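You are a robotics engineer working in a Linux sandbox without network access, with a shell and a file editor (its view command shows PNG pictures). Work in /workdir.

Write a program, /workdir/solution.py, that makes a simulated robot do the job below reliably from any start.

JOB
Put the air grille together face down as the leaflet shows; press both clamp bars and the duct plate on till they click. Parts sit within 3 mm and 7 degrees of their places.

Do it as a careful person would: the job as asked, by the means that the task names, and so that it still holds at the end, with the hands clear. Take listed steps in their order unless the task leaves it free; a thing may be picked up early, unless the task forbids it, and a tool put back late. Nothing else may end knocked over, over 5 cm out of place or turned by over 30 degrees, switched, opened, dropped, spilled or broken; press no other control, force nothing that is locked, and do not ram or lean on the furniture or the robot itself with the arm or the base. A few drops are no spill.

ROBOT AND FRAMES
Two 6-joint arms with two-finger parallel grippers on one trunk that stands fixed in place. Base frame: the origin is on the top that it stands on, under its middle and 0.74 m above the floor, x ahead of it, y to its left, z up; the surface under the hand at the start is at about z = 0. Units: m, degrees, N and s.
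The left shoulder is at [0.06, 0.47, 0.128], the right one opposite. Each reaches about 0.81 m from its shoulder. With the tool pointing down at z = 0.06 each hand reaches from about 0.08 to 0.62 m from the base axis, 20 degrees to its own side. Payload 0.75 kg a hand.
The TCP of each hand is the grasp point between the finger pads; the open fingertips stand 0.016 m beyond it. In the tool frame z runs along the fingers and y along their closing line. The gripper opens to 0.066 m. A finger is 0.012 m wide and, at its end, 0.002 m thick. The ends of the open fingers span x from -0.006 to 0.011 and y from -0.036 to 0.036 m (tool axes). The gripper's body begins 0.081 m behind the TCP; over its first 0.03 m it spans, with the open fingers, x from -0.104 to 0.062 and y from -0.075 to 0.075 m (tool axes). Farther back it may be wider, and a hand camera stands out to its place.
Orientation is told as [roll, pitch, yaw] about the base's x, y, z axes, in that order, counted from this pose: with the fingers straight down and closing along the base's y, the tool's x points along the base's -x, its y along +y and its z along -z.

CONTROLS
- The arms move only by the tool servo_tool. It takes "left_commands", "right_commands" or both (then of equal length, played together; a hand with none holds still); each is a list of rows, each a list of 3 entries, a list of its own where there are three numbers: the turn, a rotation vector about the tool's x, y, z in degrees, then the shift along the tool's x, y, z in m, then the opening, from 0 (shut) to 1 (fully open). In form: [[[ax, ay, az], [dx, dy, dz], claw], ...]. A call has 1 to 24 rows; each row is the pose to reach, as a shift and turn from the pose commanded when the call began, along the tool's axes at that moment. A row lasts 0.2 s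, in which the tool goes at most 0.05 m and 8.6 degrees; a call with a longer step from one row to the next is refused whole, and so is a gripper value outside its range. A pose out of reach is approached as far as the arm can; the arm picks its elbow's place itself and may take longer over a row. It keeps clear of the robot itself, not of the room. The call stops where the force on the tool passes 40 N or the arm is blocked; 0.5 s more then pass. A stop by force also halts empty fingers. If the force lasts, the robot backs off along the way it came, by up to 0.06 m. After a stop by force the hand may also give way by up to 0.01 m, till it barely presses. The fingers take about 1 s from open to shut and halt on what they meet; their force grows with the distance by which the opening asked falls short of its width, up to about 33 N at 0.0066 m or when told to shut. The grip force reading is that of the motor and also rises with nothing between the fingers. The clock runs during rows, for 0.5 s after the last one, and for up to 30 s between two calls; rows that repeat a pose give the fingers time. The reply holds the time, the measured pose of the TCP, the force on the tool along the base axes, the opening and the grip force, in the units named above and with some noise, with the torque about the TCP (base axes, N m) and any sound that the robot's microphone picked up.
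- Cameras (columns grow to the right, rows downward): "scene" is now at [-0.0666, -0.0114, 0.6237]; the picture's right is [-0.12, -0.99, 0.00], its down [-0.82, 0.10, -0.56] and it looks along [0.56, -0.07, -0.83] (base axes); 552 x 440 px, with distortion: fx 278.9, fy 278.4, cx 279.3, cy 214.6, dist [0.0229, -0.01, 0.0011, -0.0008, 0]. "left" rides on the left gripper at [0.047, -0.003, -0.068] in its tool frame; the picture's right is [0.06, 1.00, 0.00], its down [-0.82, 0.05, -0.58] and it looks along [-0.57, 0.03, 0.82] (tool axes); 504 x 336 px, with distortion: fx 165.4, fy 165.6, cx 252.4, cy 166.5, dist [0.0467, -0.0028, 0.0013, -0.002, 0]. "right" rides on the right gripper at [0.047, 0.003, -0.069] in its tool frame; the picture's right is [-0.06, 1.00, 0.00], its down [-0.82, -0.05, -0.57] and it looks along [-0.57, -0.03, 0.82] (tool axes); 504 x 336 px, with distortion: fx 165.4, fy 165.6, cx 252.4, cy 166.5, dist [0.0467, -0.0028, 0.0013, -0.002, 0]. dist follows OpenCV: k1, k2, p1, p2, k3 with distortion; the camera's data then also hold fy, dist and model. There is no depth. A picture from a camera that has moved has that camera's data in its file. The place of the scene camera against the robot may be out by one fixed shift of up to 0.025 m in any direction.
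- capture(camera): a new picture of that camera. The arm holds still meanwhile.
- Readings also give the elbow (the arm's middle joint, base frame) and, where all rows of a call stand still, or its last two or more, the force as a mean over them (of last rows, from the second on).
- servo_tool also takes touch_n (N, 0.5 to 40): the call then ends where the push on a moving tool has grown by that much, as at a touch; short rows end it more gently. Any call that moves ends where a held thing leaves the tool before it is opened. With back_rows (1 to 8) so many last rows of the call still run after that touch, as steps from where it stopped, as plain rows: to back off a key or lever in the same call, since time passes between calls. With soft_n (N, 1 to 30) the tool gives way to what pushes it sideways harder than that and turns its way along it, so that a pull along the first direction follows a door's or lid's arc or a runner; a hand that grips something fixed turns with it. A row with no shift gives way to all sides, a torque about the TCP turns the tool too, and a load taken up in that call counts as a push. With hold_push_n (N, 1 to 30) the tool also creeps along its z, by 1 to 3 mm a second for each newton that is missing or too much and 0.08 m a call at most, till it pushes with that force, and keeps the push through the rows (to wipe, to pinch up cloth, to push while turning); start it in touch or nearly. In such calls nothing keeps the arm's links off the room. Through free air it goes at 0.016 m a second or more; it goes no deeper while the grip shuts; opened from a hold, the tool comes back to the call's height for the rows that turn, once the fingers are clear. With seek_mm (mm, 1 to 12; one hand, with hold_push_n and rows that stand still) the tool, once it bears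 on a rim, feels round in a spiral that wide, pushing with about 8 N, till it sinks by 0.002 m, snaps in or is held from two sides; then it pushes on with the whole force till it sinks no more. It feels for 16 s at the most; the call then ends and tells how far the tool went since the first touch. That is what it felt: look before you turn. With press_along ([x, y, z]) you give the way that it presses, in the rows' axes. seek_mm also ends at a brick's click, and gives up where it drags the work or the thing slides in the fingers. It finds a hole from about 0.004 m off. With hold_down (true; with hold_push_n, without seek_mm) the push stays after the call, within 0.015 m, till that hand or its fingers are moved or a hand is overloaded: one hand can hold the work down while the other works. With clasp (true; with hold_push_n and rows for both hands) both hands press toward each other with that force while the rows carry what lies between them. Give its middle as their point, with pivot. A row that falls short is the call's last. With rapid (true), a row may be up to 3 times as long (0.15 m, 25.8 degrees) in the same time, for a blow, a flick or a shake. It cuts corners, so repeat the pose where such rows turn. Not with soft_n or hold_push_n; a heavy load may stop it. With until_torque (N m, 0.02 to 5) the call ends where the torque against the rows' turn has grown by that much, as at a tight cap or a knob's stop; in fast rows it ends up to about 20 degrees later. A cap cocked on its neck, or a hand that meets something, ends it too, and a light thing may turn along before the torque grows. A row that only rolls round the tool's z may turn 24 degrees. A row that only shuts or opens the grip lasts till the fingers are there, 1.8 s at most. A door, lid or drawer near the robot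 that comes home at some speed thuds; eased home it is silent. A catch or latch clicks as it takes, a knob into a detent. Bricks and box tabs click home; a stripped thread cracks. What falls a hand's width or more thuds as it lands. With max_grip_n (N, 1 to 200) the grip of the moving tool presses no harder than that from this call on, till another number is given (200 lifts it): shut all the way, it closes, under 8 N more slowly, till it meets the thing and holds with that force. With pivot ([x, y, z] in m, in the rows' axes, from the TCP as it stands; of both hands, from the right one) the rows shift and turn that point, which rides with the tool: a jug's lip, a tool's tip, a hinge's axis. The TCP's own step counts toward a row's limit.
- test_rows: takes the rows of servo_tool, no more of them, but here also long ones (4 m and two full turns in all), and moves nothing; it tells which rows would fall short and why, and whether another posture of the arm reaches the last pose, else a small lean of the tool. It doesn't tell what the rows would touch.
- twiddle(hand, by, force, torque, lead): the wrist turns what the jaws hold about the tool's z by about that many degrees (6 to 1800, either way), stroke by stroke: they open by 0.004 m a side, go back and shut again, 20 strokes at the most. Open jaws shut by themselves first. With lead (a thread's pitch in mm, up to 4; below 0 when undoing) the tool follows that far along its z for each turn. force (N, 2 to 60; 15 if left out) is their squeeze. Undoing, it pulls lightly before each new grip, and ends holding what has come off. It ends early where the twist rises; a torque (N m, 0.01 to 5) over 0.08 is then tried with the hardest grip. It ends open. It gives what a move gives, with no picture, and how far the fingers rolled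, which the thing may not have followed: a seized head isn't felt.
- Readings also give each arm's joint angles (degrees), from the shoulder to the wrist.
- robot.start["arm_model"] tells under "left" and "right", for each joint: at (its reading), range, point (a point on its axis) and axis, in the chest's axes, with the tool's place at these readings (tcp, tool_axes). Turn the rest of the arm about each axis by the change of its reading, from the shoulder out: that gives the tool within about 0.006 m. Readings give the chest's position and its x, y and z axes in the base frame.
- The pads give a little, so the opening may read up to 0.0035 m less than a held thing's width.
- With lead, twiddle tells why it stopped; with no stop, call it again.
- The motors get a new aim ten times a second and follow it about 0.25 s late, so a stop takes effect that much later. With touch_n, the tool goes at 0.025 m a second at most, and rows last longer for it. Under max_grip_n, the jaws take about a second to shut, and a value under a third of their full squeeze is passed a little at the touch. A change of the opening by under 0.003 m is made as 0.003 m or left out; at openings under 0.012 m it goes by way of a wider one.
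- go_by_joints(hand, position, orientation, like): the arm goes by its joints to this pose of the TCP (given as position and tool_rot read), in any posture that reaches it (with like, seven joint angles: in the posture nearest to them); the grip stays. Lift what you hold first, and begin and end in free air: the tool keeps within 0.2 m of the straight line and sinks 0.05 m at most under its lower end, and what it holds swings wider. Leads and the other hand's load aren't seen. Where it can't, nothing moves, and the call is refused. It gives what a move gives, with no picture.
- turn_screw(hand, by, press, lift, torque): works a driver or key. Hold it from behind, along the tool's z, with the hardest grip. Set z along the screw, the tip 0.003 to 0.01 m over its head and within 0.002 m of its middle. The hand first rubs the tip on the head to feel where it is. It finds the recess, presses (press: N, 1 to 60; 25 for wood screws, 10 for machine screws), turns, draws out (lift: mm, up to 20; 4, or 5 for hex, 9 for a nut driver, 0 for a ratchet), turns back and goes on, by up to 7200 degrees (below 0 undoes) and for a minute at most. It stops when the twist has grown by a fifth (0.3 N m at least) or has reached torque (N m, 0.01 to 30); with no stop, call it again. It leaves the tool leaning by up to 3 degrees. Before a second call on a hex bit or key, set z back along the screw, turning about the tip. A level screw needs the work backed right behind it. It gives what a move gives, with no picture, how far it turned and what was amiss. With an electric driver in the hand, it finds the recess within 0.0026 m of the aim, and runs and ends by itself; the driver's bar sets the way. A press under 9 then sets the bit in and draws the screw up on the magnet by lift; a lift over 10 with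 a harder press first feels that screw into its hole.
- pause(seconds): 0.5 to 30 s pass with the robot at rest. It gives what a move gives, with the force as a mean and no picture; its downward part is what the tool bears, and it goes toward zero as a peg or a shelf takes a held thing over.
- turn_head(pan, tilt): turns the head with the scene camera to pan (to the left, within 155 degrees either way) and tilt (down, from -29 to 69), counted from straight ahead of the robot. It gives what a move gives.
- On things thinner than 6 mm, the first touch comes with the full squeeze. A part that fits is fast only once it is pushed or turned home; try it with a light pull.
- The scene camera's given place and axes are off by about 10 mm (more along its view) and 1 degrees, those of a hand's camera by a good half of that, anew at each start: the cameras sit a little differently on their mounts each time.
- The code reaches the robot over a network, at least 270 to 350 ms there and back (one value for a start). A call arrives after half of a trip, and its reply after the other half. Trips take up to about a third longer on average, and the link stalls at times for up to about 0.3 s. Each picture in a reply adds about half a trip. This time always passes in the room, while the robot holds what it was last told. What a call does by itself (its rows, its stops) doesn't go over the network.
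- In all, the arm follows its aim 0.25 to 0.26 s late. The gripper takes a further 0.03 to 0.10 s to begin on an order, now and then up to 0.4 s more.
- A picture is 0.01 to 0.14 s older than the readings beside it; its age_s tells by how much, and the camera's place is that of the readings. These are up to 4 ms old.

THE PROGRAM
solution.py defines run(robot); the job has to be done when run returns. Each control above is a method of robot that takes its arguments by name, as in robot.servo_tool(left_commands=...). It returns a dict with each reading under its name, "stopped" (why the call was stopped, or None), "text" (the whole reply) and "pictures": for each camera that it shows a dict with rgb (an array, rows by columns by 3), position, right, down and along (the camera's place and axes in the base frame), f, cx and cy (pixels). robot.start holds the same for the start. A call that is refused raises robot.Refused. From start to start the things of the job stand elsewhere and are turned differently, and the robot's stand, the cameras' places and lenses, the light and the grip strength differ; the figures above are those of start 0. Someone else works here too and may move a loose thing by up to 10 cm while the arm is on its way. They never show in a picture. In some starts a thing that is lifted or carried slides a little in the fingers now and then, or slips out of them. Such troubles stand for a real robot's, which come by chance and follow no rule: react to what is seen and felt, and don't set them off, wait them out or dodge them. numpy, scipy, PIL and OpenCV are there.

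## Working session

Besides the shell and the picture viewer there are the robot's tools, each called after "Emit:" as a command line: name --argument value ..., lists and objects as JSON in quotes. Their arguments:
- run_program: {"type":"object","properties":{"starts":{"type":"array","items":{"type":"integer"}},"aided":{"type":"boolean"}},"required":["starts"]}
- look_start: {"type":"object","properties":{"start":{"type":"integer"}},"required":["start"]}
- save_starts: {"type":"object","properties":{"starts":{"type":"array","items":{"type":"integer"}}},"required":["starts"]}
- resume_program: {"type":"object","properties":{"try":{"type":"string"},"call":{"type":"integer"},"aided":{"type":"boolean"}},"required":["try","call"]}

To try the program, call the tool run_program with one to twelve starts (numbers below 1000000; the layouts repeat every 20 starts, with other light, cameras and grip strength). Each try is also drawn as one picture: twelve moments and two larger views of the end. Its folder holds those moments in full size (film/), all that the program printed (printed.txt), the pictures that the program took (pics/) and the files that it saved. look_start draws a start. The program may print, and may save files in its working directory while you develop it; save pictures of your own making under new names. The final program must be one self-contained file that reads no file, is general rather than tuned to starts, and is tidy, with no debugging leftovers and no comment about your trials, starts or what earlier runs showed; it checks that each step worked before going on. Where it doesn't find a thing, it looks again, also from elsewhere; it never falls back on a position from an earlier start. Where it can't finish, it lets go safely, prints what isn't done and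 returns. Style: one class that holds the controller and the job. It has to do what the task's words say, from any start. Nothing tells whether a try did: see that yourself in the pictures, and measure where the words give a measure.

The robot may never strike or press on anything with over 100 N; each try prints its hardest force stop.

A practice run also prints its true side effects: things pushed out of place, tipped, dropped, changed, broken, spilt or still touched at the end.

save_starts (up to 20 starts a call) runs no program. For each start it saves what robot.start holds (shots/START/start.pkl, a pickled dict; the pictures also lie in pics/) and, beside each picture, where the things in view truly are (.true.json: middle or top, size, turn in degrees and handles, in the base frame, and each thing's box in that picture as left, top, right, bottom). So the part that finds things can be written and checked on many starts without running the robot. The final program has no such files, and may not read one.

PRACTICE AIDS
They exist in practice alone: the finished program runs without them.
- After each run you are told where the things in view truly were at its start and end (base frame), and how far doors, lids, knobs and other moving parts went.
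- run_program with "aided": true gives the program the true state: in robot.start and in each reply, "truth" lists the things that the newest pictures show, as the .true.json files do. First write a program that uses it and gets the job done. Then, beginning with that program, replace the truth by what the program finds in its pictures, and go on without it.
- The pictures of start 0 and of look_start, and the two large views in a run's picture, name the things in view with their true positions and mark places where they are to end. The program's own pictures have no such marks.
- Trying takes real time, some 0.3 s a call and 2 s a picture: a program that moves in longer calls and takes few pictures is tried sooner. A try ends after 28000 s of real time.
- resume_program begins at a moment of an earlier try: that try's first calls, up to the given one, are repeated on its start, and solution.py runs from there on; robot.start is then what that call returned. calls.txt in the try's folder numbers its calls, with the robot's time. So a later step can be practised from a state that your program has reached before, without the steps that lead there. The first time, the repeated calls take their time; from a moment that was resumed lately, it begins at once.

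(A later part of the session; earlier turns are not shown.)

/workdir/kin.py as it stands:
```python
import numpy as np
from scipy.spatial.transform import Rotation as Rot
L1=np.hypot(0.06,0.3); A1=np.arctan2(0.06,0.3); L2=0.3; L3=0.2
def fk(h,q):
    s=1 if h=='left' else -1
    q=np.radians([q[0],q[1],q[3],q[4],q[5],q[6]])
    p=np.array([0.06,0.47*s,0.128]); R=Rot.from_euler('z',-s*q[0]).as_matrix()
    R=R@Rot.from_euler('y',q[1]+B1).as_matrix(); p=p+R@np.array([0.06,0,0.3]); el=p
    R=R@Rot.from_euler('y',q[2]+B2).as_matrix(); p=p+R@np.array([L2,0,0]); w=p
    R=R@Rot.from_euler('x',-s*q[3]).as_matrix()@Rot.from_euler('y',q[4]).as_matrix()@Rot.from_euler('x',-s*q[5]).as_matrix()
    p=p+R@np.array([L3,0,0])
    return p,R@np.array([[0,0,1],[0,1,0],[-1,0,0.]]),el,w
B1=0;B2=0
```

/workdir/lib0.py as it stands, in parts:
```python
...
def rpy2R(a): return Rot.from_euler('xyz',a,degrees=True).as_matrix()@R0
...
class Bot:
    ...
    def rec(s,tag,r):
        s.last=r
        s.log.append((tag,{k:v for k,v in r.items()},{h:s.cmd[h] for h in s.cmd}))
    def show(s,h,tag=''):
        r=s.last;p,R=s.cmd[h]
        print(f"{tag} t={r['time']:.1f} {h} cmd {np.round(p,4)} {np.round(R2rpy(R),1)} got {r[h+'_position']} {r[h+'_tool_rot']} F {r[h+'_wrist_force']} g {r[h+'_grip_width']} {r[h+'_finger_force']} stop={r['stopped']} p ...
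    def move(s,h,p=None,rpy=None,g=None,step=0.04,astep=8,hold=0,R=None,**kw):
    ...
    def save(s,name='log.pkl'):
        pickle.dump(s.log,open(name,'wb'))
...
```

View /workdir/v/a.png

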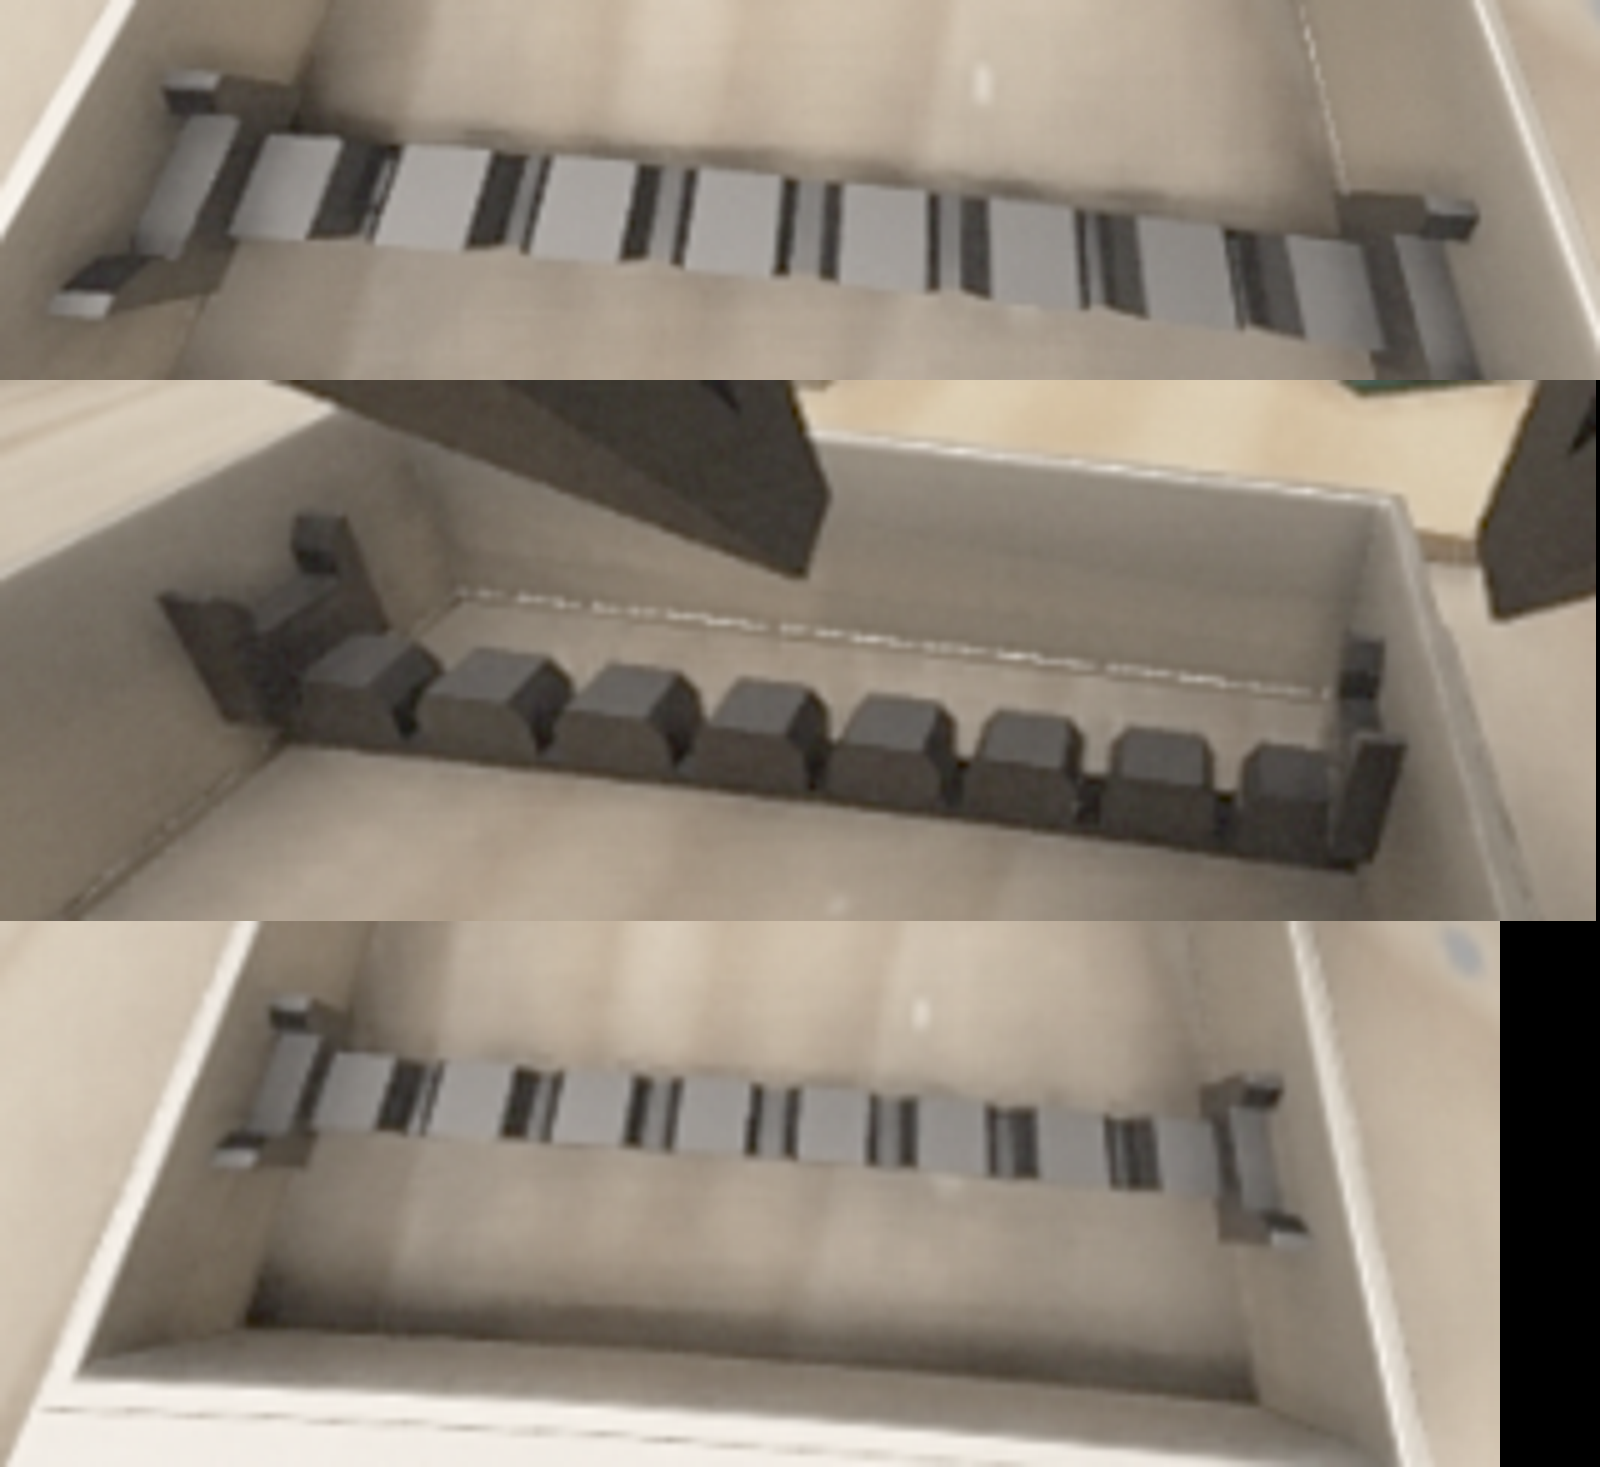

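View /workdir/v/b.png

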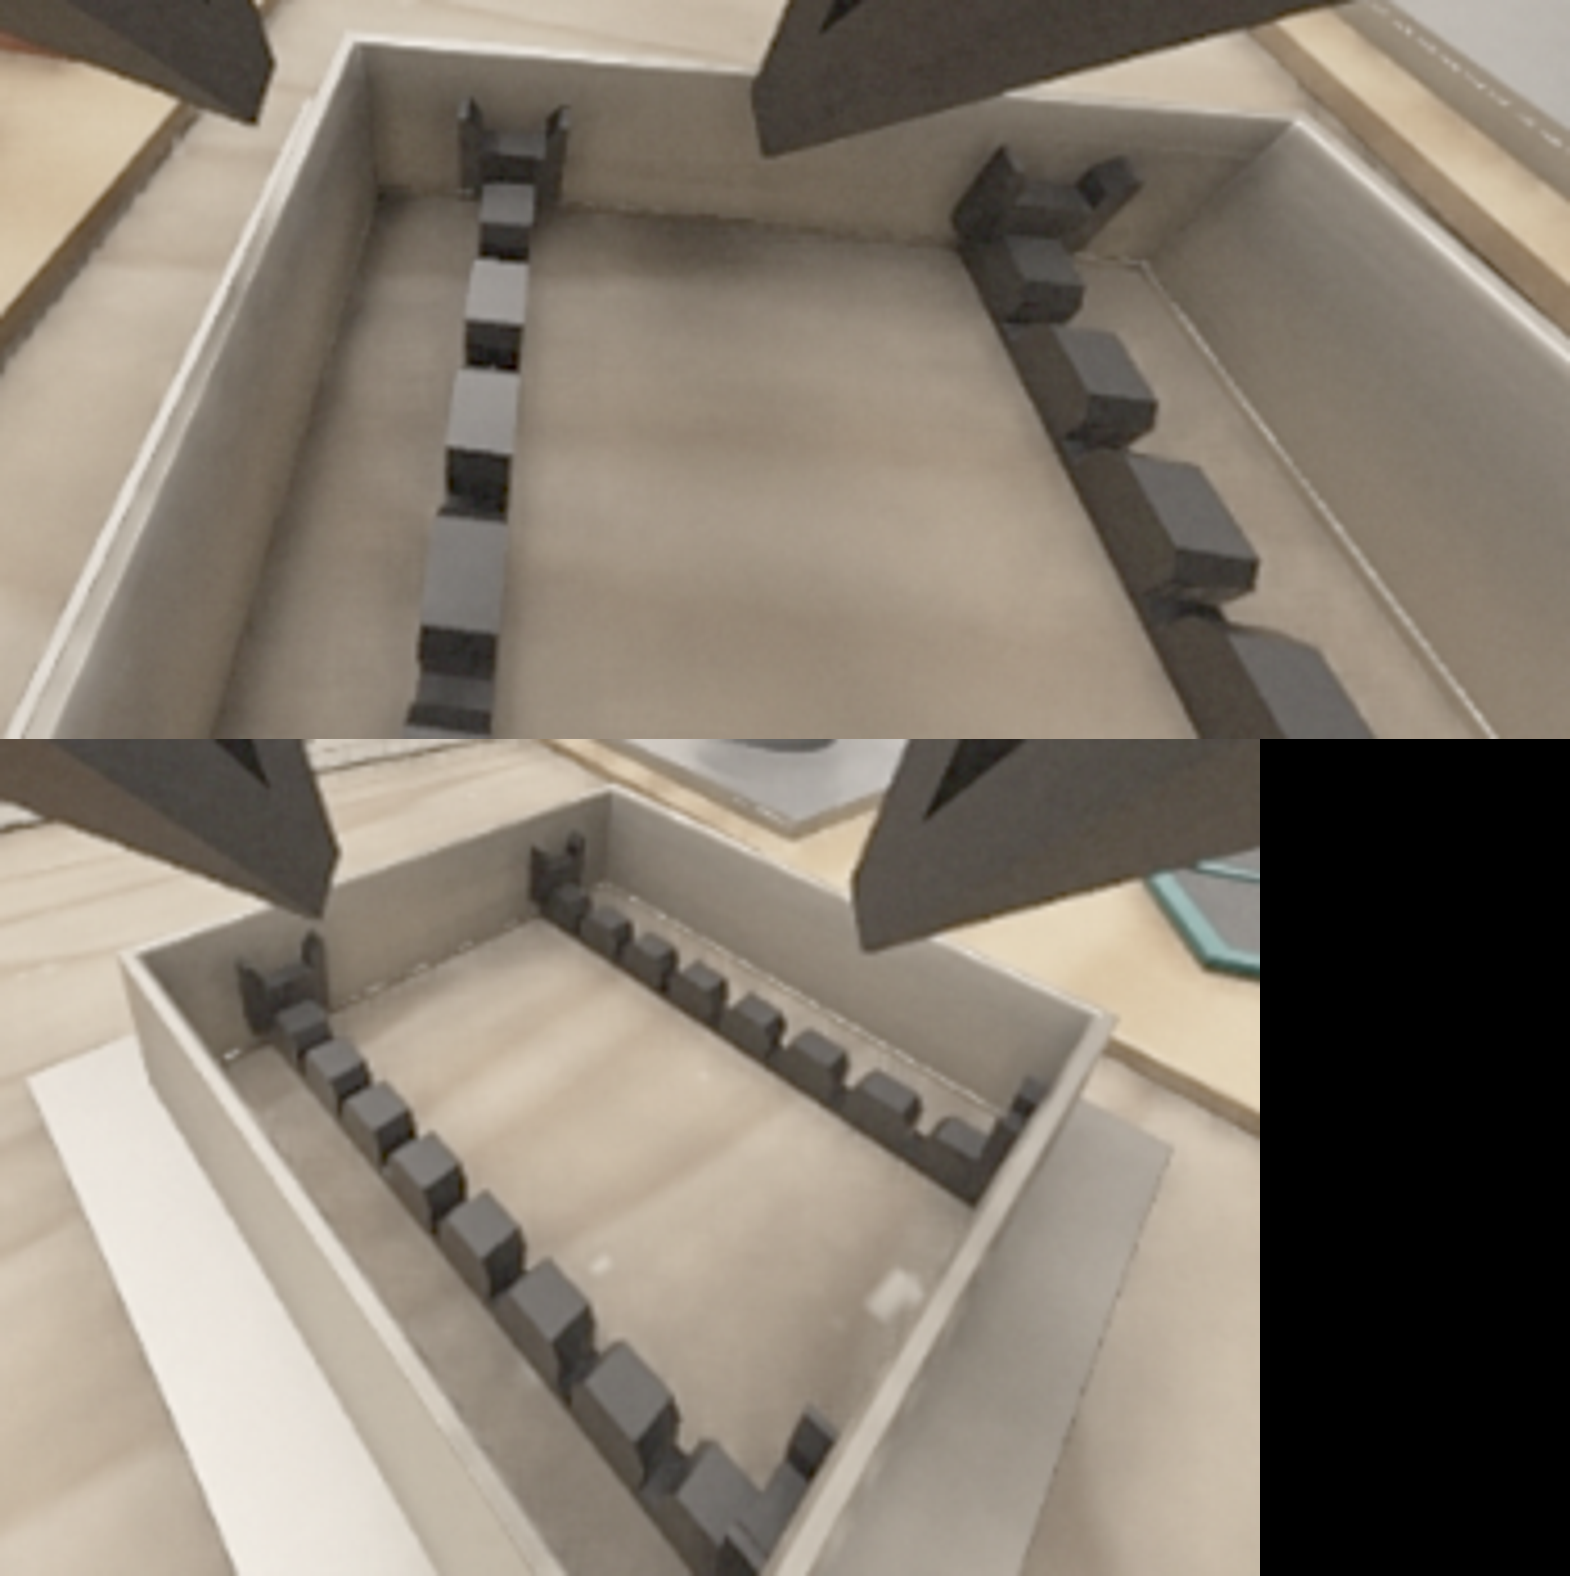

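```bash
cd /workdir; cat >> kin.py <<'EOF'
B2=-np.pi/2
L3=0.1997
def fk6(h,q):
    return fk(h,[q[0],q[1],0,q[2],q[3],q[4],q[5]])[:2]
def ik(h,p,R,flip=False):
    s=1 if h=='left' else -1
    w=np.array(p)-L3*R[:,2]-np.array([0.06,0.47*s,0.128])
    az=np.arctan2(w[1],w[0]); r=np.hypot(w[0],w[1]); d=np.linalg.norm(w)
    c=(d*d-L1*L1-L2*L2)/(2*L1*L2)
    if c>1: return None
    e=np.arccos(c)
    a=np.arctan2(r,w[2])-np.arctan2(L2*np.sin(e),L1+L2*np.cos(e))
    q1=a-A1; q2=e+A1
    Rw=Rot.from_euler('z',az).as_matrix()@Rot.from_euler('y',q1+q2-np.pi/2).as_matrix()
    M=Rw.T@R@np.array([[0,0,1],[0,1,0],[-1,0,0.]]).T
    a,b,c=Rot.from_matrix(M).as_euler('XYX')
    return np.degrees([-s*az,q1,q2,-s*a,b,-s*c])
EOF
cat > explore_body.py <<'EOF'

def run(robot):
    b=Bot(robot)
    b.move('right',[0.3,-0.4,0.25],[0,0,0])
    h='left'
    b.move(h,[0.3,0.3,0.2],[0,0,0])
    for i in range(4): b.move(h)
    r=robot.go_by_joints(hand=h,position=[0.28,0.02,0.12],orientation=[0,0,-90]); b.cmd[h]=(np.array([0.28,0.02,0.12]),rpy2R([0,0,-90])); b.rec('gbj',r); b.show(h); print(r['text'])
    for s in (0.5,0.5,1,2,4,8): b.rec('pause',robot.pause(seconds=s)); b.show(h,'pause')
    print(b.last['text'])
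    for i in range(3): b.move(h)
    p0=np.array([0.28,0.02,0.12])
    for ax in range(3):
        e=np.eye(3)[ax]
        for k in list(range(1,9))+list(range(7,-9,-1))+list(range(-7,1)):
            b.move(h,p0+e*k*0.002)
    for k in list(range(1,5))+list(range(3,-5,-1))+list(range(-3,1)):
        b.move(h,p0,[0,0,-90+k*0.5])
    for d in ([0,0,0.1],[0,0,0],[0,0.1,0],[0,0,0],[-0.1,0,0],[0,0,0],[0,0,-0.03],[0,0,0]):
        b.move(h,p0+d)
        for i in range(4): b.move(h)
        b.rec('pause',robot.pause(seconds=3)); b.show(h,'pause')
    b.save()
EOF
cat lib0.py explore_body.py > solution.py; python3 -c "
import kin,numpy as np
from lib0 import *
p,R=kin.fk6('left',[30,20,70,10,80,-40]); print(kin.ik('left',p,R)); p,R=kin.fk6('right',[30,20,70,10,80,-40]); print(kin.ik('right',p,R))"
```

```text
[ 30.  20.  70.  10.  80. -40.]
[ 30.  20.  70.  10.  80. -40.]
```

Emit:
run_program --starts '[0]'

```text
start 0: the program ran to its end; ended at 220 s after 176 calls; force stops 0; side effects: none; picture: runs/006_start0/film.png
truly, at the start (base frame, m): grille frame middle [0.335, 0.02, 0.022], turned -84.0 degrees; grille slat middle [0.225, 0.27, 0.019], turned -90.0 degrees; grille slat middle [0.253, 0.27, 0.019], turned -90.0 degrees; grille slat middle [0.281, 0.27, 0.019], turned -90.0 degrees; grille slat middle [0.309, 0.27, 0.019], turned -90.0 degrees; grille slat middle [0.337, 0.27, 0.019], turned -90.0 degrees; grille slat middle [0.365, 0.27, 0.019], turned -90.0 degrees; grille slat middle [0.393, 0.27, 0.019], turned -90.0 degrees; filter cassette middle [0.237, -0.291, 0.021], turned 123.0 degrees; draught shutter middle [0.537, 0.302, 0.028], turned -70.0 degrees; clamp bar middle [0.427, 0.27, 0.014], turned 0.0 degrees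; clamp bar middle [0.459, 0.27, 0.014], turned 0.0 degrees; duct plate middle [0.485, -0.225, 0.032], turned -90.0 degrees; grille slat board middle [0.38, 0.27, 0.009], turned -90.0 degrees; grille filter board middle [0.39, -0.225, 0.005], turned -90.0 degrees; air grille leaflet middle [0.676, 0.02, 0.133], turned -90.0 degrees
truly, at the end (base frame, m): grille frame middle [0.335, 0.02, 0.022], turned -84.0 degrees; grille slat middle [0.225, 0.27, 0.019], turned -90.0 degrees; grille slat middle [0.253, 0.27, 0.019], turned -90.0 degrees; grille slat middle [0.281, 0.27, 0.019], turned -90.0 degrees; grille slat middle [0.309, 0.27, 0.019], turned -90.0 degrees; grille slat middle [0.337, 0.27, 0.019], turned -90.0 degrees; grille slat middle [0.365, 0.27, 0.019], turned -90.0 degrees; grille slat middle [0.393, 0.27, 0.019], turned -90.0 degrees; filter cassette middle [0.237, -0.291, 0.021], turned 123.0 degrees; draught shutter middle [0.537, 0.302, 0.028], turned -70.0 degrees; clamp bar middle [0.427, 0.27, 0.014], turned 0.0 degrees; clamp bar middle [0.459, 0.27, 0.014], turned 0.0 degrees; duct plate middle [0.485, -0.225, 0.032], turned -90.0 degrees; grille slat board middle [0.38, 0.27, 0.009], turned -90.0 degrees; grille filter board middle [0.39, -0.225, 0.005], turned -90.0 degrees; air grille leaflet middle [0.676, 0.02, 0.133], turned -90.0 degrees
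, 0.1104] [-0.5, 1.4, -89.7] F [-3.8, 6.4, -1.6] g 0.0661 0.0 stop=None pics=[]
 t=196.8 left cmd [0.28 0.02 0.12] [  0.   0. -90.] got [0.2759, 0.0254, 0.1105] [-0.5, 1.4, -89.7] F [-4.2, 7.6, -0.7] g 0.0661 0.0 stop=None pics=[]
 t=197.8 left cmd [0.28 0.02 0.12] [  0.   0. -90.] got [0.276, 0.0253, 0.1105] [-0.4, 1.3, -89.7] F [-3.2, 7.7, -0.9] g 0.0661 0.0 stop=None pics=[]
 t=198.8 left cmd [0.28 0.02 0.12] [  0.   0. -90.] got [0.2761, 0.0252, 0.1106] [-0.4, 1.3, -89.7] F [-3.7, 6.7, -1.5] g 0.0661 0.0 stop=None pics=[]
pause t=202.6 left cmd [0.28 0.02 0.12] [  0.   0. -90.] got [0.2763, 0.025, 0.1105] [-0.4, 1.3, -89.7] F [-3.1, 5.1, -1.0] g 0.0661 0.0 stop=None pics=[]
 t=203.6 left cmd [0.28 0.02 0.09] [  0.   0. -90.] got [0.2779, 0.0222, 0.0853] [-0.2, 0.8, -89.7] F [-0.1, -0.9, 1.7] g 0.0661 0.1 stop=None pics=[]
 t=204.6 left cmd [0.28 0.02 0.09] [  0.   0. -90.] got [0.2781, 0.0224, 0.0847] [-0.2, 0.7, -89.7] F [0.1, -1.4, 1.5] g 0.0661 0.0 stop=None pics=[]
 t=205.6 left cmd [0.28 0.02 0.09] [  0.   0. -90.] got [0.278, 0.0225, 0.0845] [-0.2, 0.8, -89.7] F [-0.3, -0.3, 1.7] g 0.0661 0.1 stop=None pics=[]
 t=206.6 left cmd [0.28 0.02 0.09] [  0.   0. -90.] got [0.278, 0.0226, 0.0843] [-0.2, 0.8, -89.7] F [1.3, 0.3, 2.2] g 0.0661 0.0 stop=None pics=[]
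 t=207.6 left cmd [0.28 0.02 0.09] [  0.   0. -90.] got [0.2779, 0.0225, 0.0841] [-0.2, 0.8, -89.7] F [0.0, -0.3, 2.1] g 0.0661 0.1 stop=None pics=[]
pause t=211.4 left cmd [0.28 0.02 0.09] [  0.   0. -90.] got [0.2778, 0.0227, 0.0834] [-0.2, 0.9, -89.7] F [-1.1, 1.7, 1.4] g 0.0661 0.0 stop=None pics=[]
 t=212.5 left cmd [0.28 0.02 0.12] [  0.   0. -90.] got [0.2771, 0.0234, 0.1015] [-0.8, 2.2, -89.8] F [-1.8, 2.0, -1.9] g 0.0661 0.1 stop=None pics=[]
 t=213.5 left cmd [0.28 0.02 0.12] [  0.   0. -90.] got [0.2771, 0.0234, 0.1025] [-0.8, 2.2, -89.8] F [-1.5, 2.0, -2.6] g 0.0661 0.1 stop=None pics=[]
 t=214.5 left cmd [0.28 0.02 0.12] [  0.   0. -90.] got [0.2771, 0.0233, 0.1027] [-0.8, 2.1, -89.8] F [0.1, 2.4, -2.0] g 0.0661 0.1 stop=None pics=[]
 t=215.5 left cmd [0.28 0.02 0.12] [  0.   0. -90.] got [0.2772, 0.0232, 0.103] [-0.8, 2.1, -89.8] F [-1.6, 1.9, -1.7] g 0.0661 0.0 stop=None pics=[]
 t=216.5 left cmd [0.28 0.02 0.12] [  0.   0. -90.] got [0.2774, 0.0232, 0.1032] [-0.8, 2.1, -89.8] F [-0.1, 1.2, -1.4] g 0.0661 0.0 stop=None pics=[]
pause t=220.3 left cmd [0.28 0.02 0.12] [  0.   0. -90.] got [0.2777, 0.0227, 0.1039] [-0.7, 2.0, -89.8] F [-0.4, 0.2, -1.6] g 0.0661 0.1 stop=None pics=[]
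```

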